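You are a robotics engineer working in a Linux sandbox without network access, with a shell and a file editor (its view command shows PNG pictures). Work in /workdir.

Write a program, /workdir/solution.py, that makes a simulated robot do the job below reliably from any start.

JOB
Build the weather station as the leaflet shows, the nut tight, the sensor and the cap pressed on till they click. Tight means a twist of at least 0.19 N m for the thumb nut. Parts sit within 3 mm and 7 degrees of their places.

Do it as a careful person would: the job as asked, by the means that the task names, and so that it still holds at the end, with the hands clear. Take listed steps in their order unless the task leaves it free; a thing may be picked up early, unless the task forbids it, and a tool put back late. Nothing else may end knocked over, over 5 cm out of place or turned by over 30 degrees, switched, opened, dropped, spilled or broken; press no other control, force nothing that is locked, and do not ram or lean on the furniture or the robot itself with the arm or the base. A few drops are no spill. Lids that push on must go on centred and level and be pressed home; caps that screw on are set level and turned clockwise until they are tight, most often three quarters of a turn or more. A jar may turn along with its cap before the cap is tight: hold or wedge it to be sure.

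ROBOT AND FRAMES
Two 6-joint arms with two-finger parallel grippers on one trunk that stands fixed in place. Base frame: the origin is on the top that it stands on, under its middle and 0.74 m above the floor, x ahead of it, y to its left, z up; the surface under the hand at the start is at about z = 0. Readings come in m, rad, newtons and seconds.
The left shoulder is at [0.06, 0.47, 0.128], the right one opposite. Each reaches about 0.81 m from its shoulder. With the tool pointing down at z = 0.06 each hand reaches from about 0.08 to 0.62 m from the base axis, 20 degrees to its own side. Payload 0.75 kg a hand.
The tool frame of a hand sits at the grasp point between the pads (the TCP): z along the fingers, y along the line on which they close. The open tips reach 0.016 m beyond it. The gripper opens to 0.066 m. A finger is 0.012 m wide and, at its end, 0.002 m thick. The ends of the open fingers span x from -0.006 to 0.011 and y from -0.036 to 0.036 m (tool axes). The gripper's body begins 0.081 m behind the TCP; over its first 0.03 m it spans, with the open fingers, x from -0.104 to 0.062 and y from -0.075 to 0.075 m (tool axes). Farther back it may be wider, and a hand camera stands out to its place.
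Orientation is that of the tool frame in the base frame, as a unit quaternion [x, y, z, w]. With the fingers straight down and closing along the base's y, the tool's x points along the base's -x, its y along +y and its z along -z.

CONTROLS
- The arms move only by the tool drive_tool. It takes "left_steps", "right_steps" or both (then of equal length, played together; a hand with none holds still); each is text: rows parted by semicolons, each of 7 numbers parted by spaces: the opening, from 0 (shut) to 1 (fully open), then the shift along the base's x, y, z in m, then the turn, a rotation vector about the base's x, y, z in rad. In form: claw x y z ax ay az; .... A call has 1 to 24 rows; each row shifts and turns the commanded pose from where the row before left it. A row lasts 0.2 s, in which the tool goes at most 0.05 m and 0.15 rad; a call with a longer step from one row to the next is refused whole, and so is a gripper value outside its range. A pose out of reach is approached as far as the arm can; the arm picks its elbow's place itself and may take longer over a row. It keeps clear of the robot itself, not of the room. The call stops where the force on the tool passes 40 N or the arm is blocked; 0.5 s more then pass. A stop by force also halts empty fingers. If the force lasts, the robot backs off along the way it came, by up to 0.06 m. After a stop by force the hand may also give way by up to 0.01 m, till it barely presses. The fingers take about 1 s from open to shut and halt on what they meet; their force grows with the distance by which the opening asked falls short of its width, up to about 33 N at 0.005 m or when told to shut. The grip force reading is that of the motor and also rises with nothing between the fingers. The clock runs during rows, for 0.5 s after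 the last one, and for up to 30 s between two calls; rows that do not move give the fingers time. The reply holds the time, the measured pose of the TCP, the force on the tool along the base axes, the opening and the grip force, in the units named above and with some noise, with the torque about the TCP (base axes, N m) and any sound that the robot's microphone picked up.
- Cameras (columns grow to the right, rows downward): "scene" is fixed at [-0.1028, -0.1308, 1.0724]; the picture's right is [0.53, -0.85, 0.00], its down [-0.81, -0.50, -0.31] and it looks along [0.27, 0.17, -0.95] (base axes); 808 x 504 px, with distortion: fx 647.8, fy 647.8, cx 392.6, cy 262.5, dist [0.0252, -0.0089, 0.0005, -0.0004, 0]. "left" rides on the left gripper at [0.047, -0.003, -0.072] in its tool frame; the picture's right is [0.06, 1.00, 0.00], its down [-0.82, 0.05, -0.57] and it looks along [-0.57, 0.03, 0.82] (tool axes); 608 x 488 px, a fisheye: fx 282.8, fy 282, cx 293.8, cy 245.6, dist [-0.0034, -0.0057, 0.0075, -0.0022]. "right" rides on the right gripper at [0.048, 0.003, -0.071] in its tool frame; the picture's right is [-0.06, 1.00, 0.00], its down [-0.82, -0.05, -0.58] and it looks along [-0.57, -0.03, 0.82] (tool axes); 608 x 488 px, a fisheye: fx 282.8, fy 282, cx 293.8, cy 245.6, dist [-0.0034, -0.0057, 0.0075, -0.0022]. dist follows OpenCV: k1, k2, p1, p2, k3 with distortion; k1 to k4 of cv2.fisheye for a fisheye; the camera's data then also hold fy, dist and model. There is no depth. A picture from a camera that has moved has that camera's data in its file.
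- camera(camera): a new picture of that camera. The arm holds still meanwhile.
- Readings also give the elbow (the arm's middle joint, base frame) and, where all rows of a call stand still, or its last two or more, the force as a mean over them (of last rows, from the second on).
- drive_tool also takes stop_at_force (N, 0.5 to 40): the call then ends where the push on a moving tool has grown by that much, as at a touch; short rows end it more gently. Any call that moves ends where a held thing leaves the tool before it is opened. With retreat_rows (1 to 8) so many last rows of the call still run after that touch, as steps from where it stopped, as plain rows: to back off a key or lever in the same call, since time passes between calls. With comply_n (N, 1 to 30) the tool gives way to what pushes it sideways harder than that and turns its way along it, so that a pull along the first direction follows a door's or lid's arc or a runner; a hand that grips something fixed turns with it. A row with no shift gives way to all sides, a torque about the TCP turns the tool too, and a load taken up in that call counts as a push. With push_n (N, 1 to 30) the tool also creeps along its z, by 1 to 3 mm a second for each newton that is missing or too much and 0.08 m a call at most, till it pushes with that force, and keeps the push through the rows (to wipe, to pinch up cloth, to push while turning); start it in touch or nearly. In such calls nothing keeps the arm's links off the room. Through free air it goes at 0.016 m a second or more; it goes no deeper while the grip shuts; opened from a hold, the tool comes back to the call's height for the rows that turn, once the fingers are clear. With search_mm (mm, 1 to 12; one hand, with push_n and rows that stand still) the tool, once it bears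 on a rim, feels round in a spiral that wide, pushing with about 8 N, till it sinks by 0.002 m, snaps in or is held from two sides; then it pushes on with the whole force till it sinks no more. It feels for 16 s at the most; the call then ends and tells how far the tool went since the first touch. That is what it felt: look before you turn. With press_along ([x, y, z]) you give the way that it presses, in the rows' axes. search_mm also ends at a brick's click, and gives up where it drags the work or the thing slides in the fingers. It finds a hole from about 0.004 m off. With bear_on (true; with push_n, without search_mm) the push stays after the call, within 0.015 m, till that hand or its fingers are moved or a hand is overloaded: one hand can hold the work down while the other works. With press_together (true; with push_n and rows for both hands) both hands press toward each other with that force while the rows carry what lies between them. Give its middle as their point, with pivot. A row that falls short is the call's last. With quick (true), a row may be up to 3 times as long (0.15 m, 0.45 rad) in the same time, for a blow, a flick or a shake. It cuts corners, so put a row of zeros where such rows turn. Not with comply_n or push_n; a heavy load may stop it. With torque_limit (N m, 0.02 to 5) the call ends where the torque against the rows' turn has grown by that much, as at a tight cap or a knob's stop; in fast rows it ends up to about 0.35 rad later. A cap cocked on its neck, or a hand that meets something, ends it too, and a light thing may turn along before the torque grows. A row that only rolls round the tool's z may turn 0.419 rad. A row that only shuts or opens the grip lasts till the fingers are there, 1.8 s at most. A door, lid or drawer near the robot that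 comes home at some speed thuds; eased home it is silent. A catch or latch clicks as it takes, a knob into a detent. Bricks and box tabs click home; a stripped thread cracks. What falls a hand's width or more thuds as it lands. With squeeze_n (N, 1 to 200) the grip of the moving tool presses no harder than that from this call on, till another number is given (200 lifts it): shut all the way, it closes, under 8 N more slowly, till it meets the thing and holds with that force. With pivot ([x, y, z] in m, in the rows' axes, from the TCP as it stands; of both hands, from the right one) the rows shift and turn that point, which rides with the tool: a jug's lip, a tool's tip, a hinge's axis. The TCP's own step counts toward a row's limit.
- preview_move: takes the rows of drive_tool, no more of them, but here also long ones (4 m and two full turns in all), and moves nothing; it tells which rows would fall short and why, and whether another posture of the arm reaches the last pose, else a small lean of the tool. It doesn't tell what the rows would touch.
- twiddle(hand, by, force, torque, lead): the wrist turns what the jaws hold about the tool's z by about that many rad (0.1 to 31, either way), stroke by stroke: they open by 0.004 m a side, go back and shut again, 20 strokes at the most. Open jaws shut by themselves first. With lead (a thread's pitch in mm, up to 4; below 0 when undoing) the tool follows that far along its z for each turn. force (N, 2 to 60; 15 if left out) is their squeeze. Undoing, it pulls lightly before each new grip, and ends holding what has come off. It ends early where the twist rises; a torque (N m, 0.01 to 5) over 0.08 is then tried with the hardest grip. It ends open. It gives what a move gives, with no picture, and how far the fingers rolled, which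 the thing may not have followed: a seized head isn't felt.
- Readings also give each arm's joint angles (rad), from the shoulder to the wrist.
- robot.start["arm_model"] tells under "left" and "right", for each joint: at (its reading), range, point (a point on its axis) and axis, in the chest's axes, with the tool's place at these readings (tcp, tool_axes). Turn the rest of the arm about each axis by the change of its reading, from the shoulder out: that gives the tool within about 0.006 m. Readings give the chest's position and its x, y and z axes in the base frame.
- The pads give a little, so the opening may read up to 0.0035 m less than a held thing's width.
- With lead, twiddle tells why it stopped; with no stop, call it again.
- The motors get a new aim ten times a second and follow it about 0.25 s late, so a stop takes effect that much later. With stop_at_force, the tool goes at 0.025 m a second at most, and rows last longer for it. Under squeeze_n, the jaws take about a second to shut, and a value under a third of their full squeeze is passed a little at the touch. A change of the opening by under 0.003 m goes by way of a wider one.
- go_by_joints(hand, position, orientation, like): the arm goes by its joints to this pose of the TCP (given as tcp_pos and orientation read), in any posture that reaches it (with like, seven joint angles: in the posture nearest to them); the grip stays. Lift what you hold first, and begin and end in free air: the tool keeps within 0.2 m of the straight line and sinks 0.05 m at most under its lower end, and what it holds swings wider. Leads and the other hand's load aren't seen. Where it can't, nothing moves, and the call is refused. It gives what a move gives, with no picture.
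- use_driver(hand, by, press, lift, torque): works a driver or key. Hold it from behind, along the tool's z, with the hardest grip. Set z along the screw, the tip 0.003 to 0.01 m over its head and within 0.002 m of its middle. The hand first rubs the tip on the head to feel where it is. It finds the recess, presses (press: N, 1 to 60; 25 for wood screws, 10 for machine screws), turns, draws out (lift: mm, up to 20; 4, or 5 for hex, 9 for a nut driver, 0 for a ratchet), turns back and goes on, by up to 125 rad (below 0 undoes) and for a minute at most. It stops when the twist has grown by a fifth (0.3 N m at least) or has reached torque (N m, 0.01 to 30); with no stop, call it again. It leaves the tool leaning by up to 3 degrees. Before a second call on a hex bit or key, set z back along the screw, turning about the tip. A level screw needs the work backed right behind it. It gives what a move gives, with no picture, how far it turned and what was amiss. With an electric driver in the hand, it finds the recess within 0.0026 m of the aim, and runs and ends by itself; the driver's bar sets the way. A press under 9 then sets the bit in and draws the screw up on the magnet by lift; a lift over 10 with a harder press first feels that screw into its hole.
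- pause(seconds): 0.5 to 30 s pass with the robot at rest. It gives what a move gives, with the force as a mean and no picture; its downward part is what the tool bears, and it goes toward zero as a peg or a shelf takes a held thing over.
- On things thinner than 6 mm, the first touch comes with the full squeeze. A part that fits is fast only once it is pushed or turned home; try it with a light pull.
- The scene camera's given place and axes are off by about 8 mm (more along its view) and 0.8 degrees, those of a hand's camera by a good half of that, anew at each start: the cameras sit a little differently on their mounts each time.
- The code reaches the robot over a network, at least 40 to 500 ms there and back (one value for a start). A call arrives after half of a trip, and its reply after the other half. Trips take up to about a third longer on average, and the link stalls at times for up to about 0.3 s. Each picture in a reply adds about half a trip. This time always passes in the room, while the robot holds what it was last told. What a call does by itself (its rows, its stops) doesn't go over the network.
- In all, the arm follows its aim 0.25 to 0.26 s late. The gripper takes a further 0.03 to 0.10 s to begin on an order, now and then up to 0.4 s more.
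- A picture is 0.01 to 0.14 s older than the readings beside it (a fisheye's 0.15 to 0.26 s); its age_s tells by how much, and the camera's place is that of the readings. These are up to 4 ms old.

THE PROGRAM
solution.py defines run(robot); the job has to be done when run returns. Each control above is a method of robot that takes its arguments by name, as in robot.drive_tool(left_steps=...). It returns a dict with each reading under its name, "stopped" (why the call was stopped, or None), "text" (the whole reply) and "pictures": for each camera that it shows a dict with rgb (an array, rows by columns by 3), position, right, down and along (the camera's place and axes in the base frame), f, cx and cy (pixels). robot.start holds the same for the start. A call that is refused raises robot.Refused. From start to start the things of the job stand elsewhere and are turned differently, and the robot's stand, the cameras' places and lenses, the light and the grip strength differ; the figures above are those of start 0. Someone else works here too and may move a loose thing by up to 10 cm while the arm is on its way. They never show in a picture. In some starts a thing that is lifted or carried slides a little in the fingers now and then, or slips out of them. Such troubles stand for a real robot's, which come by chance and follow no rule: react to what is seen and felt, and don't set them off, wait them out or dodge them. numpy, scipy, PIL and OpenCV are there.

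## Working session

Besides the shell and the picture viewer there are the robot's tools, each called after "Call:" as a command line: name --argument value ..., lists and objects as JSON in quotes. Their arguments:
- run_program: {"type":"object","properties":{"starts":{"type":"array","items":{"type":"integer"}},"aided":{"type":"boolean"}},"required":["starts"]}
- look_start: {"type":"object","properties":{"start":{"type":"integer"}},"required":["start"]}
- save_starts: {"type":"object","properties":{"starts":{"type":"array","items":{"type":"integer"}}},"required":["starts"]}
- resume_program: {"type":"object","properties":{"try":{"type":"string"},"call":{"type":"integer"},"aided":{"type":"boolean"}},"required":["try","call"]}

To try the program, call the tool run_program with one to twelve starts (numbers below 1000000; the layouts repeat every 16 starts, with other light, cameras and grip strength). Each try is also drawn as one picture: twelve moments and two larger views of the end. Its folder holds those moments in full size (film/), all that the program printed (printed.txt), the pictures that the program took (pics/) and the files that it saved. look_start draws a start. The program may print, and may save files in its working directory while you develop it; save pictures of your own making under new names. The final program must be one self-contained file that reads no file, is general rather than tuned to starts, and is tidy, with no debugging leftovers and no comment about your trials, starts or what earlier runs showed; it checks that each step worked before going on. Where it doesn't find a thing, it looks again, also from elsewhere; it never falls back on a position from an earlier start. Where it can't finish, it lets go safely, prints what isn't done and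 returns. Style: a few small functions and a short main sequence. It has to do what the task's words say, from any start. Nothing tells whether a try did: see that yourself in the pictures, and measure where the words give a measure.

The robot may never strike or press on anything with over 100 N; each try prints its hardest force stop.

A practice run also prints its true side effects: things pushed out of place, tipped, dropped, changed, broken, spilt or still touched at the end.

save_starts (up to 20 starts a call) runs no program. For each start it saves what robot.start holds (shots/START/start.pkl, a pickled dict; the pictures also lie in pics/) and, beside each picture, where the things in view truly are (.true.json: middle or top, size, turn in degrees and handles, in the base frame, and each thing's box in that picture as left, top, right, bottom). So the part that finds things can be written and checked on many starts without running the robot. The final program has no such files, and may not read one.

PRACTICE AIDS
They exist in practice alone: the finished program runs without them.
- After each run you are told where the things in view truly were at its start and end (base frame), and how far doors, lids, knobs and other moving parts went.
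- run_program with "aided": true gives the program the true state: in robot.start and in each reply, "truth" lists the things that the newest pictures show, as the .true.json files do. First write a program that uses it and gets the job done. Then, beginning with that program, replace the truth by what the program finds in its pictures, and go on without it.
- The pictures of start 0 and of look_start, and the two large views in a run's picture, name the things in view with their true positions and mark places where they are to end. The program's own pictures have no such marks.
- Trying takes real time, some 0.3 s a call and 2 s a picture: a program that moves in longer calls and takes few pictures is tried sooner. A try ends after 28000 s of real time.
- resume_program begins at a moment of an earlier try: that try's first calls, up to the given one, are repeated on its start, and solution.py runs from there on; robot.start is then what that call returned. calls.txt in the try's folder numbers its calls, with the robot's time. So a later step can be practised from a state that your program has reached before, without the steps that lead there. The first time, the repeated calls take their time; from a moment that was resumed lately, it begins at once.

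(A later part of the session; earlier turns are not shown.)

```bash
cd /workdir && grep -n "def all_misses" -A 22 src/40_fit.py && grep -n "def match_of" -A 12 src/*.py && grep -n "all_misses\|match_of" src/*.py
```

```text
87:def all_misses(views, body, bodies, reach):
88-    return [np.concatenate(column) for column in zip(*(outline_misses(view, body, bodies, reach)[:3] for view in views))]
89-
90-
91-def match_of(views, body, bodies):
92-    """The share of the body's visible outline that lies on edges."""
93-    miss, clear, size = all_misses(views, body, bodies, 0.6 * MM)
94-    body.seen = size.sum()  #dev
95-    return size @ (clear * (abs(miss) < 1.2)) / max(size.sum(), 15)
96-
97-
98-def best_spin(views, body, bodies, span):
99-    """The body's pose, spun about its z by up to span degrees, that puts most of its outline on edges."""
100-    prior, scores = body.pose, {}
101-    for angle in range(-span, span + 1, 3):
102-        body.pose = prior @ turned(angle * DEG * Z)
103-        miss, clear, size = all_misses(views, body, bodies, 1.5 * MM)
104-        scores[angle] = size @ (clear / (1 + (miss / 2) ** 2) - 0.4) - 25 * abs(angle) / span
105-    return prior @ turned(max(scores, key=scores.get) * DEG * Z)
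106-
107-
108-def fit(views, spreads, others=(), reach=None, play=MM):
109-    """Moves bodies till their outlines lie on the pictures' edges, and notes how much of each does.
src/40_fit.py:91:def match_of(views, body, bodies):
src/40_fit.py-92-    """The share of the body's visible outline that lies on edges."""
src/40_fit.py-93-    miss, clear, size = all_misses(views, body, bodies, 0.6 * MM)
src/40_fit.py-94-    body.seen = size.sum()  #dev
src/40_fit.py-95-    return size @ (clear * (abs(miss) < 1.2)) / max(size.sum(), 15)
src/40_fit.py-96-
src/40_fit.py-97-
src/40_fit.py-98-def best_spin(views, body, bodies, span):
src/40_fit.py-99-    """The body's pose, spun about its z by up to span degrees, that puts most of its outline on edges."""
src/40_fit.py-100-    prior, scores = body.pose, {}
src/40_fit.py-101-    for angle in range(-span, span + 1, 3):
src/40_fit.py-102-        body.pose = prior @ turned(angle * DEG * Z)
src/40_fit.py-103-        miss, clear, size = all_misses(views, body, bodies, 1.5 * MM)
src/40_fit.py:87:def all_misses(views, body, bodies, reach):
src/40_fit.py:91:def match_of(views, body, bodies):
src/40_fit.py:93:    miss, clear, size = all_misses(views, body, bodies, 0.6 * MM)
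src/40_fit.py:103:        miss, clear, size = all_misses(views, body, bodies, 1.5 * MM)
src/40_fit.py:139:        body.match = match_of(views, body, bodies + list(others))
src/60_grasp.py:135:        say("newest", float(match_of(views[-1:], part, arm.things)))  #dev
src/60_grasp.py:136:        if match_of(views[-1:], part, arm.things) < least:
```

```bash
cd /workdir && cat rp.py && cat build.sh && wc -l src/*.py && tail -15 runs/038_start78/printed.txt
```

```text
"""replay helpers: R=Run('031_start47'); arms=R.arms(n); v=R.view(n,arms); R.fits"""
from st import *
from st import _draw
draw=_draw
class Run:
    def __init__(s,name):
        s.d=sorted(glob.glob(f'/workdir/runs/*{name}'))[-1]; s.shots={x[3]:x for x in shots(s.d)}; s.fits=[]; s.L={l[0]:l for l in readlog(s.d)}
        with open(s.d+'/fits.pkl','rb') as f:
            while f.peek(1): s.fits.append(pickle.load(f))
        s.states=sorted((pickle.load(open(f,'rb'))['n'],f) for f in glob.glob(s.d+'/state_*.pkl'))
    def arms(s,n): return state(max([x for x in s.states if x[0]<=n] or s.states[:1])[1])
    def view(s,n,arms):
        hand,f,r,_=s.shots[n]; a=[a for a in arms if a.hand==hand][0]; p=load(f); a.other.held=a.held=None; a.note(r); a.other.note(r)
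        a.stand_at(joints_for(hand,stated_camera(p)@inverse(a.stated_mount))); v=View(p,a.model,a.q,a.gap); v.hands.append(fingers(a.other.tool,a.other.gap)); v.n=n; return v
    def case(s,F):
        n,who,ns,B=F; arms=s.arms(n); V=[s.view(k,arms) for k in ns]; bodies=[]
        for k,p,_ in B:
            first=[f for f in s.fits if f[0]<=n and f[1]=='take' and f[3][0][0]==k][-1:]; ref=first[0][3][0][1] if first else p
            b=min(of_kind(arms[0].things,k),key=lambda b:length(b.pose[:3,3]-ref[:3,3])); b.pose=p; bodies.append(b)
        return arms,V,bodies
#!/bin/bash
cd /workdir
if [ "$1" = final ]; then cat src/[0-9][0-9]_*.py | grep -v '#dev$' > solution.py
else cat src/[0-9][0-9]_*.py src/dev.py src/$1.py > solution.py; fi
python -m pyflakes solution.py 2>/dev/null | grep -i undefined; python -m py_compile solution.py; wc -l solution.py
   155 src/10_geometry.py
   166 src/20_views.py
   138 src/30_shapes.py
   164 src/40_fit.py
   186 src/42_find.py
    74 src/45_space.py
   218 src/50_arm.py
   155 src/55_look.py
   246 src/60_grasp.py
   256 src/70_build.py
    90 src/80_steps.py
     9 src/90_main.py
    62 src/dev.py
    46 src/e1.py
    34 src/e10.py
    11 src/e11.py
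    23 src/e12.py
    28 src/e13.py
    36 src/e2.py
    15 src/e3.py
    22 src/e4.py
    39 src/e5.py
    14 src/e6.py
     9 src/e7.py
    13 src/e8.py
    17 src/e9.py
    14 src/f.py
    23 src/kin.py
    35 src/x_base.py
  2298 total
^^^^^^^^^^^^^^^^^^^^^^^^^^^
  File "solution.py", line 1887, in fit
    before=[b.pose for b in spreads]; _fit(views,spreads,others,**kw); who=sys._getframe(1).f_code.co_name
                                      ~~~~^^^^^^^^^^^^^^^^^^^^^^^^^^^
  File "solution.py", line 598, in fit
    body.match = match_of(views, body, bodies + list(others))
                 ~~~~~~~~^^^^^^^^^^^^^^^^^^^^^^^^^^^^^^^^^^^^
  File "solution.py", line 552, in match_of
    miss, clear, size = all_misses(views, body, bodies, 0.6 * MM)
    ^^^^^^^^^^^^^^^^^
ValueError: not enough values to unpack (expected 3, got 0)

left 13 t=116 cpu=35
```

```bash
cd /workdir && cat src/40_fit.py && cat src/42_find.py
```

```text
# ---------------------------------------------------------------- fitting outlines

BRIGHT = np.ones(3) / 3
SHADES = {"white": [BRIGHT, -0.6 * BRIGHT], "metal": [BRIGHT, -BRIGHT], "crease": [BRIGHT, -BRIGHT],
          "black": [-BRIGHT, 0.6 * BRIGHT], "grey": [-BRIGHT], "hole": [-BRIGHT],
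          "green": [(-1.1, 1, -0.3)], "red": [(1, -1.3, 0)], "orange": [(1, -0.3, -0.9)], "blue": [(-1.2, 0, 1)],
          "yellow": [(0.5, 0.5, -1.1), BRIGHT / 2], "wood": [(0.9, 0.3, -1)]}


def hidden(view, points, bodies, own=None):
    """Which points lie behind another piece, or before one of their own piece's colour."""
    result = np.zeros(len(points), bool)
    for body in bodies:
        into = inverse(body.pose)
        eye, local = apply(into, view.camera[:3, 3]), apply(into, points)
        for solid in body.shape:
            if solid is not own:
                result |= solid.entered(eye, local) < (1e9 if own and solid.colour == own.colour else 1)
    return result


def visible_outline(view, body, bodies):
    """For each traced piece: its visible outline points, their normals, edges, a pixel's size and the edges' pixels."""
    eye = view.camera[:3, 3]
    for solid in body.shape:
        if solid.traced:
            points, outward, along = solid.outline(apply(inverse(body.pose), eye))
            points, outward, along = apply(body.pose, points), outward @ body.pose[:3, :3].T, along @ body.pose[:3, :3].T
            pixel = length(points - eye) / view.focal
            probe = points + (1.5 * outward + 5 * unit(eye - points)) * pixel[:, None]
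            keep = view.shows(view.pixels(points)) & ~hidden(view, probe, bodies + view.hands, solid)
            size = np.minimum(length(np.cross(along, unit(points - eye))) / pixel, 6)
            if keep.any():
                yield solid, points[keep], outward[keep], along[keep], pixel[keep], size[keep]


def edges_across(view, colour, points, outward, along, pixel, reach):
    """Along each point's normal, by half pixels: where the colour ends, in pixels outward, and how sharply, or 0."""
    steps = np.arange(-reach - 1, reach + 1.1, 0.5)
    line = points[:, None] + outward[:, None] * (pixel[:, None] * steps)[..., None]
    colours = np.mean([sample(view.rgb, view.pixels(line + along[:, None] * s)) for s in (-0.3, 0.3)], axis=0)
    colours = cv2.GaussianBlur(colours, (5, 1), 1.1)
    drop = np.max((colours[:, :-2] - colours[:, 2:]) @ np.transpose(SHADES[colour]), axis=2)
    before, peak, after = drop[:, :-2], drop[:, 1:-1], drop[:, 2:]
    fine = np.clip(0.25 * (before - after) / np.minimum(before - 2 * peak + after, -1e-6), -0.25, 0.25)
    return steps[2:-2] + fine, peak * (peak >= np.maximum(np.maximum(before, after), 0))


def clearness(sharpness):
    return np.clip((sharpness - 2) / 6, 0, 1)


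def best_shift(views, body, bodies, spread):
    """The shift of the body that puts most of its outline on edges in each of the views."""
    stride = max(0.8 * MM, spread.max() / 5)
    shifts = np.stack(np.meshgrid(*[np.arange(-n, n + 1) * stride for n in np.ceil(2.5 * spread / stride)]), axis=-1).reshape(-1, 3)
    odds = length(shifts / spread)
    shifts, scores = shifts[odds < 3], -0.02 * len(views) * odds[odds < 3] ** 2
    for view in views:
        votes, total = 0, 20
        for solid, points, outward, along, pixel, size in visible_outline(view, body, bodies):
            reach = int(length(shifts).max() / pixel.min()) + 2
            sharpness = edges_across(view, solid.colour, points, outward, along, pixel, reach)[1]
            worth = clearness(sharpness) + 0.5 * clearness(sharpness / 4)
            worth = sum(cv2.dilate(worth, np.ones((1, 2 * round(k * stride / pixel.mean()) + 1))) for k in (1, 2)) / 2
            index = np.rint(shifts @ (2 * outward.T / pixel)).astype(int) + 2 * reach
            votes, total = votes + worth[np.arange(len(points)), index] @ size, total + size.sum()
        scores += votes / total
    return shifts[np.argmax(scores)]


def outline_misses(view, body, bodies, reach):
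    """Per outline point: its miss in pixels, the edge's clearness, its length and its slopes for a step of the body."""
    rows = [np.zeros((0, 9))]
    for solid, points, outward, along, pixel, size in visible_outline(view, body, bodies):
        span = np.clip(round(reach / pixel.mean()), 2, 25)
        misses, sharpness = edges_across(view, solid.colour, points, outward, along, pixel, span)
        best = np.arange(len(points)), np.argmax(np.sqrt(sharpness) * np.exp(-0.7 * (misses / span) ** 2), axis=1)
        slopes = np.hstack([outward, np.cross(points - body.pose[:3, 3], outward)]) / pixel[:, None]
        rows.append(np.column_stack([misses[best], clearness(sharpness[best]), size, slopes]))
    rows = np.vstack(rows)
    return rows[:, 0], rows[:, 1], rows[:, 2], rows[:, 3:]


def all_misses(views, body, bodies, reach):
    return [np.concatenate(column) for column in zip(*(outline_misses(view, body, bodies, reach)[:3] for view in views))]


def match_of(views, body, bodies):
    """The share of the body's visible outline that lies on edges."""
    miss, clear, size = all_misses(views, body, bodies, 0.6 * MM)
    body.seen = size.sum()  #dev
    return size @ (clear * (abs(miss) < 1.2)) / max(size.sum(), 15)


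def best_spin(views, body, bodies, span):
    """The body's pose, spun about its z by up to span degrees, that puts most of its outline on edges."""
    prior, scores = body.pose, {}
    for angle in range(-span, span + 1, 3):
        body.pose = prior @ turned(angle * DEG * Z)
        miss, clear, size = all_misses(views, body, bodies, 1.5 * MM)
        scores[angle] = size @ (clear / (1 + (miss / 2) ** 2) - 0.4) - 25 * abs(angle) / span
    return prior @ turned(max(scores, key=scores.get) * DEG * Z)


def fit(views, spreads, others=(), reach=None, play=MM):
    """Moves bodies till their outlines lie on the pictures' edges, and notes how much of each does.

    spreads gives for each body how far off its pose may be, along and about the base's axes.
    Edges are sought within reach, else by a vote. Each camera but the last may give way by about play.
    """
    bodies = list(spreads)
    priors, cameras = [body.pose for body in bodies], [view.camera for view in views]
    plays = [[play if view is not views[-1] else 1e-6] * 3 for view in views]
    stiffness = np.concatenate([*spreads.values(), *plays]) ** -2.0
    for body in () if reach else bodies:
        body.pose = shifted(body.pose, best_shift(views, body, bodies + list(others), spreads[body][:3]))
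    for span in np.r_[np.geomspace(reach or 2 * MM, 0.8 * MM, 5), 0.6 * MM]:
        strayed = [step_between(prior, body.pose) for prior, body in zip(priors, bodies)]
        strayed += [view.camera[:3, 3] - camera[:3, 3] for camera, view in zip(cameras, views)]
        system, pull = np.diag(stiffness), -stiffness * np.concatenate(strayed)
        for b, body in enumerate(bodies):
            for v, view in enumerate(views):
                miss, clear, size, slopes = outline_misses(view, body, bodies + list(others), span)
                scale = max(0.8, 0.5 * span * view.focal / length(body.pose[:3, 3] - view.camera[:3, 3]))
                slopes = np.hstack([slopes, -slopes[:, :3]])
                weighted = slopes.T * (0.3 * clear * size / (1 + (miss / scale) ** 2) ** 2 / scale)
                index = np.r_[6 * b + np.arange(6), 6 * len(bodies) + 3 * v + np.arange(3)]
                system[np.ix_(index, index)] += weighted @ slopes
                pull[index] += weighted @ miss
        change = np.linalg.solve(system, pull)
        for body, step in zip(bodies, change[:6 * len(bodies)].reshape(-1, 6)):
            body.pose = stepped(body.pose, step)
        for view, step in zip(views, change[6 * len(bodies):].reshape(-1, 3)):
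            view.camera = shifted(view.camera, step)
    for body in bodies:
        body.match = match_of(views, body, bodies + list(others))


def seek(views, body, spread, others, pivot=None):
    """Fits the body. Unless it matches well, it tries a wider range and turns about the pivot's z for a clearly better fit."""
    prior, cameras = body.pose, [view.camera for view in views]

    def fit_from(start):
        widening, angle = start
        body.pose = pivot @ turned(angle * DEG * Z) @ inverse(pivot) @ prior if angle else prior
        for view, camera in zip(views, cameras):
            view.camera = camera
        fit(views, {body: widening * spread}, others)
        return body.match - 0.1 * (start != (1, 0)) - 0.001 * abs(angle)

    scores = {}
    for start in [(1, 0), (3, 0)] + [(1, sign * angle) for angle in (8, 16, 26, 36) for sign in (1, -1) if pivot is not None]:
        scores[start] = fit_from(start)
        if scores[start] > 0.74:
            return
    fit_from(max(scores, key=scores.get))


def spread(across, up, lean, spin):
    """How far off a pose may be, in mm and degrees."""
    return np.array([across * MM, across * MM, up * MM, lean * DEG, lean * DEG, spin * DEG])


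# ---------------------------------------------------------------- finding things on the table

CELL = 1.6 * MM
TABLE_GRID = np.stack(np.meshgrid(np.arange(-0.18, 0.74, CELL), np.arange(-0.58, 0.58, CELL), indexing="ij"), axis=-1)
PAINT = {"table": (170, 170, 170), "metal": (165, 165, 165), "white": (222, 217, 217), "crease": (222, 217, 217), "grey": (110, 110, 110),
         "black": (40, 40, 40), "hole": (60, 50, 45), "green": (75, 150, 95), "yellow": (205, 170, 80),
         "blue": (70, 120, 205), "red": (195, 65, 65), "orange": (230, 145, 70), "wood": (220, 200, 165)}
HUES = np.float32([[0.33, 0.33, 0.33], [1.6, -1.6, 0], [0.6, 0.6, -1.2]])
UPRIGHT, ON_FACE, ON_SIDE, UPSIDE_DOWN = np.eye(3), turn(90 * DEG * X), turn(90 * DEG * Y), turn(180 * DEG * X)


def rests(axes, yaws=(0,)):
    return [turn(yaw * DEG * Z) @ axes for yaw in yaws]


ALL_ROUND = range(0, 360, 30)
# How things should lie, and how else they may.
RESTS = {"board": rests(UPRIGHT, range(-108, -71, 3)),
         "foot": rests(UPRIGHT, range(0, 360, 20)),
         "hub": rests(UPRIGHT, range(0, 120, 20)),
         "cup": rests(turn(-10.5 * DEG * Y) @ ON_FACE, range(0, 360, 12)),
         "sensor": rests(UPRIGHT, range(0, 180, 30)) + rests(ON_FACE, ALL_ROUND),
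         **dict.fromkeys(("louvre", "roof", "bearing", "nut", "cap"), rests(UPRIGHT))}
FALLEN = {"cup": rests(turn(4 * DEG * Y) @ ON_FACE.T, range(0, 360, 12)),
          "sensor": rests(UPSIDE_DOWN, range(0, 180, 30)) + rests(ON_SIDE, ALL_ROUND),
          **dict.fromkeys(("louvre", "roof"), rests(UPSIDE_DOWN)),
          **dict.fromkeys(("bearing", "cap"), rests(ON_FACE, ALL_ROUND)),
          **dict.fromkeys(("hub", "nut"), rests(UPSIDE_DOWN) + rests(ON_FACE, ALL_ROUND))}
PARTS = {"foot": 1, "louvre": 4, "roof": 1, "hub": 1, "cup": 3, "bearing": 1, "nut": 1, "cap": 1, "sensor": 1}
TALL = ("post", "stand", "leaflet")
BOARD_TOP, SURE = 11 * MM, 0.7
NOWHERE = pose([9, 9, 0])


def in_hues(image):
    return cv2.GaussianBlur((np.float32(image) - np.float32(PAINT["table"])) @ HUES.T, (0, 0), 0.7)


def table_maps(views, things):
    """The table seen from above, made of the three best views of each place: their median, and the darkest, without glints."""
    layers = np.full((3, *TABLE_GRID.shape[:2], 3), PAINT["table"], np.uint8)
    worths, size = np.zeros(layers.shape[:3], np.float32), TABLE_GRID.shape[1::-1]
    coarse = cv2.resize(TABLE_GRID, (size[0] // 5, size[1] // 5))
    coarse = np.dstack([coarse, 13 * MM + BOARD_TOP * on_board(coarse, things, 12 * MM)])
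    for view in views:
        pixels, ways = cv2.resize(np.float32(view.pixels(coarse)), size), view.camera[:3, 3] - coarse
        seen = sample(view.open_area([thing for thing in things if thing.kind in TALL], 4), pixels)
        worth, colours = cv2.resize(np.float32(ways[..., 2] / length(ways) ** 1.5), size) * seen, sample(view.rgb, pixels)
        ground = np.median(colours[worth >= 0.5 * worth.max()][::9], axis=0)
        colours = cv2.transform(colours, np.diag(PAINT["table"] / np.maximum(ground, 30)))
        cells = np.nonzero(worth > worths.min(axis=0))
        slot = worths[:, *cells].argmin(axis=0)
        layers[slot, *cells], worths[slot, *cells] = colours[cells], worth[cells]
    best = np.take_along_axis(layers, worths.argmax(axis=0)[None, ..., None], axis=0)
    layers = np.float32(np.sort(np.where((worths > 0.6 * worths.max(axis=0))[..., None], layers, best), axis=0))
    wood = on_board(TABLE_GRID, things)
    if wood.any():
        layers[:, wood] *= PAINT["table"] / np.median(layers[1, wood], axis=0)
    return [in_hues(layers[1]), in_hues(layers[0])]


def on_board(points, things, margin=0.0):
    result = np.zeros(points.shape[:-1], bool)
    for board in of_kind(things, "board"):
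        result |= np.all(abs((points[..., :2] - board.pose[:2, 3]) @ board.pose[:2, :2]) < np.array([0.12, 0.075]) + margin, axis=-1)
    return result


def of_kind(things, *kinds):
    return [thing for thing in things if thing.kind in kinds]


def without(things, *bodies):
    return [thing for thing in things if thing not in bodies]


def lost(things):
    return [thing for thing in things if thing.pose is NOWHERE]


def top_view(body, glare):
    """How the body looks in the table's map, washed out by this much glare, and the cell of its origin in that picture."""
    corners = body.corners()[:, :2] / CELL
    rim = 4 + 0.04 * body.radius / CELL
    low, high = np.floor(corners.min(axis=0) - rim).astype(int), np.ceil(corners.max(axis=0) + rim).astype(int)
    image = np.full((*(high - low) * 4, 3), PAINT["table"], np.uint8)
    for solid in sorted(body.shape, key=lambda solid: apply(body.pose, solid.corners)[:, 2].max()):
        points = (apply(body.pose, solid.corners)[:, :2] / CELL - low) * 4 + 1.5
        paint = [value + glare * (255 - value) * (solid.colour != "hole") for value in PAINT[solid.colour]]
        cv2.fillConvexPoly(image, cv2.convexHull(points[:, ::-1].round().astype(np.int32)), paint)
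    return in_hues(cv2.resize(image, None, fx=0.25, fy=0.25, interpolation=cv2.INTER_AREA)), -low


def likely_poses(chart, kind, ways, glare):
    """Poses at which the map looks like a thing of this kind that lies in one of these ways, each with its score."""
    for axes in ways.get(kind, []):
        template, origin = top_view(Body(kind, pose(axes=axes)), glare)
        size, evened = template.shape[1::-1], 0.3 if kind == "board" else 0.9
        template -= evened * template.mean(axis=(0, 1))
        mean, square = (cv2.blur(image, size, anchor=(0, 0)) for image in (chart, chart * chart))
        power, chart_power = np.mean(template ** 2) * 3, (square - evened * (2 - evened) * mean * mean) @ np.ones(3, np.float32)
        score = cv2.matchTemplate(chart, template, cv2.TM_CCORR) / np.prod(size)
        score /= np.sqrt(power * (chart_power + 0.25 * power))[:len(score), :score.shape[1]]
        for _ in range(PARTS.get(kind, 1) + 3):
            _, best, _, cell = cv2.minMaxLoc(score)
            cv2.circle(score, cell, min(size) // 2, 0, -1)
            yield best, pose([*TABLE_GRID[tuple(origin + cell[::-1])], 0], axes)


def best_views(views, body, things, count):
    middle = body.middle()
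    clear = [view for view in views if view.shows(view.pixels(middle), 12) and not hidden(view, middle[None], view.hands + things)[0]]
    return sorted(clear, key=lambda view: length(view.camera[:3, 3] - middle) - 0.5 * view.camera[2, 3])[:count]


def resting(kind, frame, things):
    """The pose of a thing of this kind at this place, set down on the table or the board."""
    body = Body(kind, frame)
    return shifted(frame, (BOARD_TOP * on_board(body.middle(), things) - body.corners()[:, 2].min()) * Z)


def clashes(body, things):
    return any(length((thing.middle() - body.middle())[:2]) < 0.7 * max(thing.shape[0].radius, body.shape[0].radius)
               for thing in of_kind(things, *PARTS))


def refit(views, body, others):
    """Fits the body, near its pose, in the views that show it best, and tells how well it matches."""
    near = [thing for thing in others if length(thing.middle() - body.middle()) < 0.2]
    flat = body.kind in ("board", "foot")
    views = best_views(views, body, near, 8 if flat else 5)
    fit(views, {body: spread(6, 5, 0.5 if flat else 12, 15)}, near, reach=(14 if body.kind == "board" else 7) * MM, play=0.3 * MM)
    for view in views:
        view.locate()
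    return body.match


def find(views, charts, body, others, ways, glare):
    """Tries the places where the maps look most like the body till its outline fits."""
    peaks = sorted((peak for chart in charts for peak in likely_poses(chart, body.kind, ways, glare)), key=lambda peak: -peak[0])
    tried = [(0.4 if body.pose is NOWHERE else body.match, body.pose)]
    for _, frame in peaks:
        body.pose = resting(body.kind, frame, others)
        if len(tried) < 30 and tried[-1][0] < 0.85 and not clashes(body, others):
            tried.append((refit(views, body, others), body.pose))
    body.match, body.pose = max(tried, key=lambda entry: entry[0])


def take_stock(views, things):
    """Keeps the parts that are still where they were, and looks for the others."""
    for part in without(of_kind(things, *PARTS), *lost(things)):
        if refit(views, part, without(things, part)) < 0.55:
            part.pose = NOWHERE
    for kinds in (["board"], PARTS):
        if sought := lost(of_kind(things, *kinds)):
            charts = table_maps(views, things)
            for ways, glare, body in itertools.product((RESTS, FALLEN), (0, 0.75), sought):
                if body.pose is NOWHERE or body.match < SURE:
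                    find(views, charts, body, without(things, body), ways, glare)


def find_rest(views, part, others):
    """Tries all the ways in which the part may lie at its place. Fits in which it leans or floats count for less."""
    ways, middle, tried = RESTS[part.kind] + FALLEN[part.kind], part.middle(), []
    for part.pose in [part.pose] + [resting(part.kind, pose(middle - axes @ part.shape[0].middle, axes), others) for axes in ways]:
        refit(views, part, others)
        lean = min(angle_between(part.pose[2, :3], axes[2]) for axes in ways)
        height = abs(part.pose[2, 3] - resting(part.kind, part.pose, others)[2, 3])
        tried.append((part.match - min(0.3 * lean + 20 * height, 0.15), part.pose if part.match > 0.55 else NOWHERE))
    say("rest", part.kind, [view.n for view in views[-3:]], *[f"{s:.2f} {p[2, :3].round(1)}" for s, p in sorted(tried, key=lambda e: -e[0])[:4]])  #dev
    part.match, part.pose = max(tried, key=lambda entry: entry[0])


def find_leaflet(points):
    """The leaflet is the sloping plane that most points over the table lie on."""
    points = points[(abs(points[:, 2] - 0.16) < 0.12) & (length(points[:, :2] - [0.45, 0]) < 0.5)]
    normals = np.array([turn(yaw * DEG * Z) @ turn(-LEAFLET_LEAN * X) @ -Y for yaw in range(-180, 180, 2)])
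    counts = np.array([np.histogram(points @ normal, 100, (-1, 1))[0] for normal in normals])
    best, depth = np.unravel_index(counts.argmax(), counts.shape)
    guess = np.array([*-normals[best, :2], 0.02 * depth - 0.99]) / normals[best, 2]
    slopes, lying = plane_through(points, np.geomspace(0.04, 0.005, 6), guess)
    axes = turn((bearing_of(slopes) - np.pi / 2) * Z)
    middle = np.quantile(points[lying] @ axes[:, 0], [0.002, 0.998]).mean()
    return Body("leaflet", pose(axes @ [middle, -slopes[2] / length(slopes[:2]), 0], axes))
```

```bash
cd /workdir && cat src/55_look.py src/60_grasp.py
```

```text
# ---------------------------------------------------------------- looking

# Poses of the left tool: x, y, z, then yaw, tilt and roll in degrees. The right tool takes their mirror images.
REST = (0.27, 0.38, 0.24, 10, 0, 0)
SURVEY = [(0.30, 0.30, 0.25, 0, 0, 0), (0.30, 0.44, 0.22, -15, -10, 0), (0.30, 0.42, 0.13, 55, 35, 0),
          (0.22, 0.31, 0.22, 135, -15, 0), (0.07, 0.22, 0.23, 120, -20, 0), (-0.02, 0.20, 0.24, 130, 5, 0),
          (0.10, 0.21, 0.24, 20, 10, 0), (0.19, 0.15, 0.25, 60, -25, 0), (0.27, 0.05, 0.25, 20, 25, 0),
          (0.33, 0.19, 0.26, 10, -22, 0), (0.30, 0.14, 0.29, 35, 70, 75), (0.29, 0.15, 0.29, 75, 65, -70),
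          (0.27, 0.15, 0.25, 115, 20, 0), (0.30, 0.24, 0.24, -50, 15, 0), (0.22, 0.29, 0.15, 20, 30, 0)]
STEADY = spread(3, 1, 0.6, 4)
HUB_SEAT = 140.7


def survey_pose(hand, x, y, z, yaw, tilt, roll):
    return pose([x, y * SIDE[hand], z], pointing(-SIDE[hand] * yaw * DEG, tilt * DEG, SIDE[hand] * roll * DEG))


def withdraw_both(arms):
    for arm in sorted(arms, key=lambda arm: -arm.tool[1, 3] * SIDE[arm.hand]):
        arm.withdraw()


def look_from(arm, tools):
    """The view from the first of these poses that the arm has room for, if any."""
    for tool in tools:
        q = arm.model.joints(tool)
        if slack(q) > -0.1 and arm.room(q) > 10 * MM:
            arm.travel(tool)
            return [arm.look()]
    return []


def look_all_round(arms, stray):
    """Views of the whole table, from places that lie by about stray off the usual ones."""
    withdraw_both(arms)
    return [view for arm, row in itertools.product(arms, SURVEY)
            for view in look_from(arm, [stepped(survey_pose(arm.hand, *row), DICE.normal(0, stray, 6) * [1, 1, 0.3, 3, 3, 6])])]


def look_closely(arms, part):
    """Views of the part from three sides."""
    arm, views = nearest(arms, part), []
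    for side in (60, 180, 300):
        tools = [viewpoint(part.middle(), (side + aside) * DEG, elevation * DEG, distance, squint * DEG)
                 for distance, elevation, aside, squint in itertools.product((0.15, 0.21), (35, 50, 65), (0, 35, -35), (30, 50))]
        views += look_from(arm, [tool for tool in tools if slack(joints_for(arm.hand, tool)) > 0.1])
    return views


def nearest(arms, part):
    return min(arms, key=lambda arm: length(shoulder(arm.hand) - part.pose[:3, 3]))


def get_bearings(arms, views):
    """Calibrates the arms, and puts the leaflet in the place of the unseen room."""
    things, models, matches = arms[0].things, [arm.model for arm in arms], match_views(views)
    if calibrate(models, views, matches) > 0.002:
        raise Trouble("the cameras could not be calibrated")
    level(models, views, landmarks(views, matches))
    things[:] = without(things, *of_kind(things, "unseen")) + [find_leaflet(landmarks(views, matches))]
    for arm in arms:
        arm.stand_at(arm.q)


def survey(arms):
    """Finds all that is on the table; for what it misses it looks once more, from other places."""
    things = arms[0].things
    for _ in range(2):
        first = bool(of_kind(things, "unseen"))
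        views = look_all_round(arms, 0 if first else 25 * MM)
        if first:
            get_bearings(arms, views)
        take_stock(views, things)
        say("stock", *[f"{b.kind} {b.match:.2f} {(b.pose[:3, 3] / MM).round()}" for b in of_kind(things, "board", *PARTS)])  #dev
        for part in without(of_kind(things, *FALLEN), *lost(things)):
            if part.handled or part.match < SURE:
                find_rest(views + look_closely(arms, part), part, without(things, part))
        if not lost(things):
            break
    for rotor in of_kind(things, "rotor"):
        rotor.pose = like(raised(the(things, "foot").pose, HUB_SEAT * MM), rotor.pose, "rotor")


def the(things, kind):
    thing = of_kind(things, kind)[0]
    if thing.pose is NOWHERE:
        raise Trouble(f"the {kind} is nowhere to be seen")
    return thing


def viewpoint(point, azimuth, elevation, distance, squint):
    """The tool's pose whose camera sees the point from this direction, by squint off the line of the fingers."""
    axes = pointing(azimuth + np.pi, np.pi / 2 - elevation - squint)
    eye = point + distance * (np.cos(elevation) * heading(azimuth) + np.sin(elevation) * Z)
    return pose(eye - axes @ CAMERA_MOUNT["left"][:3, 3], axes)


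def eye_of(tool):
    return apply(tool, CAMERA_MOUNT["left"][:3, 3])


def in_sight(eye, points, balls, bodies):
    """The share of the points that neither the balls nor the bodies hide from the eye."""
    lines = points[:, None] + unit(eye - points)[:, None] * np.arange(5, 130, 4)[:, None] * MM
    probes = np.column_stack([lines.reshape(-1, 3), np.zeros(lines[..., 0].size)])
    gaps = np.minimum((cdist(probes[:, :3], balls[:, :3]) - balls[:, 3]).min(axis=1), body_gaps(probes, bodies))
    return np.mean(gaps.reshape(len(points), -1).min(axis=1) > 0)


def watch(worker, points, tools, elevation):
    """Takes the idle arm to where it sees the points across the worker's own view, clear of the worker's coming poses."""
    arm, middle = worker.other, np.median(points, axis=0)
    sweep, hand = worker.sweep([worker.tool, *tools]), placed(tools[0], hand_balls(worker.gap))
    bodies = without(arm.things, worker.held)
    own = unit(eye_of(tools[0]) - middle)

    def flaw(tool):
        line, sights = eye_of(tool) - middle, unit(apply(inverse(tool @ CAMERA_MOUNT[arm.hand]), points))
        return (2 * (unit(line) @ own) ** 2 + 2 * (np.arcsin(unit(line)[2]) - elevation) ** 2 + 6 * abs(length(line) - 0.14)
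                + 0.25 * (tool is not arm.tool) + 5 * max(np.arccos(sights[:, 2].min()) - 0.6, 0))

    choices = [viewpoint(middle, azimuth * DEG, elevation + rise * DEG, distance, squint * DEG) for azimuth in range(0, 360, 15)
               for rise in (-10, 0, 15) for distance in (0.14, 0.17, 0.21, 0.27) for squint in (5, 25, 45)]
    best, least = None, np.inf
    for tool in sorted([arm.tool] + choices, key=flaw):
        if flaw(tool) < least and slack(joints_for(arm.hand, tool)) > 0.05 and arm.room(arm.model.joints(tool, 2), sweep) > 18 * MM:
            blocked = 1 - in_sight(eye_of(tool), points, np.vstack([hand, placed(tool, hand_balls(arm.gap)[:2 * len(FINGER)])]), bodies)
            best, least = min((best, least), (tool, flaw(tool) + 4 * blocked), key=lambda choice: choice[1])
    say("watch", least, best is arm.tool)  #dev
    if best is None:
        raise Trouble("there is no place to watch from")
    if best is not arm.tool:
        arm.travel(best)


def observe(arm, base, part=None, doubt=STEADY, spin=24):
    """Fits the base, and a part that is on it or in this arm's hand, in new pictures of both hands."""
    views, spreads = [arm.other.look(), arm.look()], {part: doubt, base: STEADY} if part else {base: STEADY}
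    priors = {body: body.pose for body in spreads}
    seek(views, base, STEADY, without(arm.things, base))
    if base.kind == "rotor":
        base.pose = best_spin(views, base, arm.things, spin)
        fit(views, {base: STEADY}, without(arm.things, base), reach=1.5 * MM)
    if part:
        if part is not arm.held:
            part.pose = base.pose @ inverse(priors[base]) @ part.pose
        seek(views, part, doubt, without(arm.things, part), arm.tool @ pose(PAD, ON_FACE) if part is arm.held else None)
        fit(views, spreads, without(arm.things, *spreads), reach=1.5 * MM)
    if missing := [body.kind for body in spreads if body.match < 0.45]:
        for body in spreads:
            body.pose = priors[body]
        raise Trouble(f"the {missing[0]} is not where it should be")
    return views


# ---------------------------------------------------------------- planning grips

PAD, FINGERTIP = np.array([3.4, 0, 11]) * MM, np.array([8.5, 0, 15.3]) * MM
LIFT, SPARE, AWKWARD = 45 * MM, 14 * MM, 3
# A grip is the tool's pose in a part's axes, and width is that of the part between the fingers.
Plan = collections.namedtuple("Plan", "cost grip width arm part goal", defaults=[np.inf] + 5 * [None])


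def spins(stride):
    return np.array([turned(angle * DEG * Z) for angle in range(0, 360, stride)])


def side_grips(width, low, tilts, yaws=range(0, 360, 15), pad=PAD):
    """Grips whose fingertips come down to this height, by tilts with their costs."""
    grips = []
    for (tilt, cost), yaw in itertools.product(tilts.items(), yaws):
        axes = pointing(yaw * DEG, tilt * DEG)
        height = low + 4.2 * np.cos(tilt * DEG) + 5 * np.sin(tilt * DEG)
        grips.append(Plan(cost, pose(height * MM * Z - axes @ pad, axes), width * MM))
    return grips


def cup_grips():
    """Grips that pinch a cup's arm from above and below, from its open side or from its round one."""
    grips = []
    for yaw, roll, depth in itertools.product((-100, -107, -114, 99), (90, -90), (1.5, -1)):
        axes = pointing(yaw * DEG, 90 * DEG, roll * DEG)
        cost = ((abs(yaw) - 90) / 22) ** 2 + 1.5 * (axes[0, 0] > 0) + 2 * (depth < 0)
        grips.append(Plan(cost, pose(16.5 * MM * X - axes @ (PAD - depth * MM * Z), axes), 4.2 * MM))
    return grips


def waist(width, middle, yaws=range(0, 360, 15), axes=UPRIGHT):
    """The poses, from all sides, of pads that pinch a part across this middle."""
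    return [Plan(0, pose(middle * MM, axes @ pointing(yaw * DEG, tilt * DEG)), width * MM) for yaw in yaws for tilt in range(0, 360, 10)]


def rough_grips(part):
    """Grips from above that will do to move a part, however it lies; some of them rock it a little."""
    for plan, rock in itertools.product(WAISTS[part.kind], (0, -8, 8)):
        tool = part.pose @ plan.grip @ turned(rock * DEG * X) @ pose(-PAD)
        tilt = angle_between(tool[:3, 2], -Z)
        if tilt < 55 * DEG and abs(tool[2, 1]) < 0.25:
            grip = inverse(part.pose) @ raised(tool, (1.5 + 3 * tilt) * MM)
            yield Plan(tilt ** 2 + 10 * tool[2, 1] ** 2 + abs(rock) / 5, grip, plan.width)


GRIPS = {"sensor": side_grips(14, 10, {40: 0, 50: 0.1, 60: 0.4}, (90, -90)) + side_grips(14, 8, {50: 1, 60: 1}, (90, -90), PAD + 3 * MM * Z),
         "louvre": side_grips(56, 2.5, {35: 0, 20: 0.3, 50: 0.6, 0: 0.8}),
         "roof": side_grips(56, 2.5, {20: 0, 35: 0.1, 0: 0.5, 50: 0.6}),
         "nut": side_grips(25.4, 5.5, {20: 0, 35: 0.1, 0: 0.2, 50: 0.6}),
         "bearing": side_grips(21.6, 1.2, {15: 0, 0: 0.2, 30: 0.2, 45: 0.6}),
         "hub": side_grips(52, 7, {20: 0, 35: 0.2, 0: 0.3, 50: 0.6}),
         "cap": side_grips(13.4, 10, {15: 0, 0: 0.2, 35: 0.3, 50: 0.7, 70: 1.5}),
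         "cup": cup_grips(),
         "foot": side_grips(5.8, 150, {20: 0, 0: 0.1, 40: 0.2, 60: 0.6}),
         "rotor": side_grips(52, 10, {0: 0, 15: 1}, pad=PAD * Z)}
WAISTS = {"sensor": waist(14, 12.7 * Z, (90, -90)) + waist(8.8, 12.7 * Z, (0, 180)),
          "louvre": waist(56, 4.3 * Z), "roof": waist(56, 4.3 * Z), "nut": waist(25.4, 9.3 * Z),
          "bearing": waist(21.6, 3.5 * Z), "hub": waist(52, 10.5 * Z), "cap": waist(13.4, 12 * Z),
          "cup": waist(32.2, 43.2 * X + Y, [*range(-45, 46, 15), *range(135, 226, 15)], ON_FACE) + waist(6.6, -16 * Z, (90, -90))}
MEETINGS = [pose([0.25, 0, 0.3], axes) @ spin for axes in (ON_FACE, ON_FACE.T) for spin in spins(30)]
ALIKE = collections.defaultdict(lambda: spins(15), sensor=spins(180), cup=spins(360))


def like(frame, model, kind):
    """The frame, spun about its z to face as the model does if a thing of this kind is round."""
    return frame @ turned((len(ALIKE[kind]) > 2) * bearing_of(frame[:3, :3].T @ model[:3, 0]) * Z)


def backed(tool, distance):
    return shifted(tool, -distance * tool[:3, 2])


def raised(frame, height):
    return shifted(frame, height * Z)


def over(tool):
    """The pose from which a hand comes in to grip."""
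    return raised(backed(tool, 25 * MM), 50 * MM)


def cheapest(plans):
    return min(plans, key=lambda plan: plan.cost, default=Plan())


def takings(arms, part, grips=None):
    """The ways in which the part can be taken, the easiest first."""
    plans, bodies = [], arms[0].things if part.kind == "rotor" else without(arms[0].things, part)
    for plan, arm in itertools.product(grips or GRIPS[part.kind], arms):
        strain = arm.strain([part.pose @ plan.grip, over(part.pose @ plan.grip)], plan.width + SPARE, bodies)
        plans += [plan._replace(cost=plan.cost + strain, arm=arm, part=part)] if strain < np.inf else []
    return sorted(plans, key=lambda plan: plan.cost)


def plan_move(plans, goals, way_to):
    """The best of these takings for any of the goals, which come with their costs; way_to gives the part's poses on its way."""
    best = Plan()
    for plan, (worth, goal) in itertools.product(plans, goals):
        if plan.cost + worth < best.cost - 0.1:
            strain = plan.arm.strain(way_to(goal) @ plan.grip, plan.width + SPARE, without(plan.arm.things, plan.part))
            best = cheapest([best, plan._replace(cost=plan.cost + worth + strain, goal=goal)])
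    return best


def from_above(rise):
    return lambda goal: [raised(goal, height) for height in np.linspace(0, rise, 2 + int(rise / 0.06))]


def straight_from(start, lift):
    return lambda goal: [stepped(raised(start, lift), share * step_between(start, goal)) for share in np.linspace(0, 1, 8)]


def crowding(spots, things):
    """For each spot on the table, how close a thing set down there would be to the others."""
    gaps = np.array([thing.distance(spots) for thing in things]) - 50 * MM
    return np.sum(np.where(gaps < 8 * MM, np.inf, 3 * np.maximum(1 - gaps / 0.08, 0) ** 2), axis=0)


# ---------------------------------------------------------------- taking and setting down

def take(plan):
    """Comes in on the part, looking at it twice, and grips it."""
    _, grip, width, arm, part, _ = plan
    say("plan", part.kind, arm.hand, float(plan.cost), float(angle_between(grip[:3, 2], -Z) / DEG), float(width / MM), arm.model.joints(part.pose @ grip), arm.model.joints(plan.goal @ grip))  #dev
    arm.width, arm.opening, part.handled, views = width, width + SPARE, True, []
    arm.claim([part.pose @ grip, over(part.pose @ grip)])
    arm.travel(over(part.pose @ grip))
    for distance, least in ((35 * MM, 0.42), (22 * MM, 0.25)):  # Close up, the part lies in the hand's shadow.
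        views.append(arm.look())
        seek(views, part, spread(3, 1, 2, 6), without(arm.things, part), pose(part.middle()))
        say("newest", float(match_of(views[-1:], part, arm.things)))  #dev
        if match_of(views[-1:], part, arm.things) < least:
            raise Trouble(f"the {part.kind} is no longer where it was")
        if arm.other.held:
            arm.other.grip = inverse(arm.other.tool) @ part.pose
        arm.slide(backed(part.pose @ grip, distance))
    arm.slide(backed(part.pose @ grip, MM))
    arm.settle(part.pose @ grip, 1.2 * MM, 1.2 * MM, PAD)
    if length(apply(arm.tool, PAD) - apply(part.pose @ grip, PAD)) > 5 * MM:
        arm.slide(backed(arm.tool, LIFT))
        raise Trouble(f"the fingers cannot get at the {part.kind}")
    arm.open_to(0)
    say("gap", arm.gap / MM, float(width / MM))  #dev
    if not arm.grips():
        raise Trouble(f"the fingers missed the {part.kind}")
    arm.held, arm.grip, arm.taken_from = part, inverse(arm.tool) @ part.pose, part.pose
    arm.grip[:3, 3] -= apply(arm.grip @ grip, PAD)[1] * Y


def let_go(arm):
    """Takes the load off the fingers, opens them and draws the hand back as far as there is room."""
    arm.press(0)
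    arm.held = None
    arm.open_to(arm.gap + SPARE)
    tools = [backed(arm.tool, distance) for distance in (LIFT, 37 * MM, 30 * MM)]
    arm.slide(max(tools, key=lambda tool: min(arm.room(arm.model.joints(tool)), 0)))


def set_down(arm, goal):
    part = arm.held
    for height in (4 * MM, -MM):
        arm.slide(raised(goal @ inverse(arm.grip), height), pace=5 * MM, free=False)
    let_go(arm)
    part.pose = goal


def carry(arm, goal, rise=LIFT):
    arm.slide(raised(arm.tool, LIFT if arm.tool[2, 3] < 0.1 else 15 * MM))
    arm.travel(raised(goal @ inverse(arm.grip), rise))


def shift(plan, lift):
    """Moves a thing on a short straight way, just over the others or, with no lift, where it stands."""
    take(plan)
    tools = straight_from(plan.part.pose, lift)(plan.goal) @ inverse(plan.arm.grip)
    plan.arm.taken_from = plan.part.pose if lift else None
    plan.arm.claim(tools)
    plan.arm.slide(*tools, pace=20 * MM, free=lift > 0)
    set_down(plan.arm, plan.goal) if lift else let_go(plan.arm)
    plan.part.pose = plan.goal


def plan_hand_over(plans, goals):
    """The plans of two hands that pass a part between them in the air, on its way to one of the goals."""
    best = Plan(), Plan()
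    for plan, meeting in itertools.product(plans[::len(plans) // 10 + 1], MEETINGS):
        first, part, now = plan_move([plan], [(0, meeting)], from_above(0)), plan.part, plan.part.pose
        if first.cost < best[0].cost + best[1].cost - 0.3:
            hand, part.pose = placed(plan.grip, hand_balls(plan.width + SPARE / 2)), meeting
            grips = [way for way in GRIPS[part.kind] if ball_gap(hand, placed(way.grip, hand_balls(way.width))) > 0.3 * plan.width]
            second = plan_move(takings([plan.arm.other], part, grips), goals, from_above(LIFT)) if grips else Plan()
            best, part.pose = min(best, (first, second), key=lambda pair: pair[0].cost + pair[1].cost), now
    return best


def hand_over(first, second):
    take(first)
    carry(first.arm, first.goal, 0)
    take(second)
    second.arm.taken_from = second.goal
    let_go(first.arm)


def open_places(arms, part, arm):
    """Poses in the open, in this arm's reach, at which the part rests well and is easy to take, with their costs."""
    others, goals, now = without(arm.things, part), [], part.pose
    spots = np.array([(x, side * y, 0) for x in np.r_[0.1:0.46:0.03] for y in np.r_[0:0.4:0.03] for side in (1, -1)])
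    costs = (crowding(spots, others) + 5 * abs(length(spots - the(others, "foot").pose[:3, 3]) - 0.2) + 3 * length(spots - part.middle())
             + 20 * np.maximum(length(spots - shoulder(arm.hand)) - 0.52, 0) + arm.whim * DICE.random(len(spots)))
    for spot, axes in itertools.product(spots[np.argsort(costs)[:20:5]], RESTS[part.kind]):
        part.pose = resting(part.kind, pose(spot, axes), others)
        if (worth := cheapest(takings(arms, part)).cost) < AWKWARD:
            goals += [(worth + 300 * part.middle()[2], part.pose @ spin) for spin in ALIKE[part.kind]]
    part.pose = now
    return goals


def lay_out(arms, part):
    """Moves an awkwardly placed part into the open. One that lies upside down goes from hand to hand on the way."""
    plans = takings(arms, part, [*rough_grips(part), *GRIPS[part.kind]])[:80]
    if not plans:
        raise Trouble(f"no hand can get at the {part.kind}")
    plan = plan_move(plans, open_places(arms, part, plans[0].arm), from_above(LIFT))
    if plan.arm:
        take(plan)
    elif not takings(arms, part):
        first, plan = plan_hand_over(plans, open_places(arms, part, plans[0].arm.other))
        if plan.arm:
            hand_over(first, plan)
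    if plan.arm:
        carry(plan.arm, plan.goal)
        set_down(plan.arm, plan.goal)


def free_hand(arm):
    """Puts back what the hand still holds, unless that is in its place already, and opens it."""
    if arm.held and arm.grips() and arm.taken_from is not None:
        goal, arm.taken_from = arm.taken_from, None
        carry(arm, goal)
        set_down(arm, goal)
    elif arm.opening == 0:
        let_go(arm)
```

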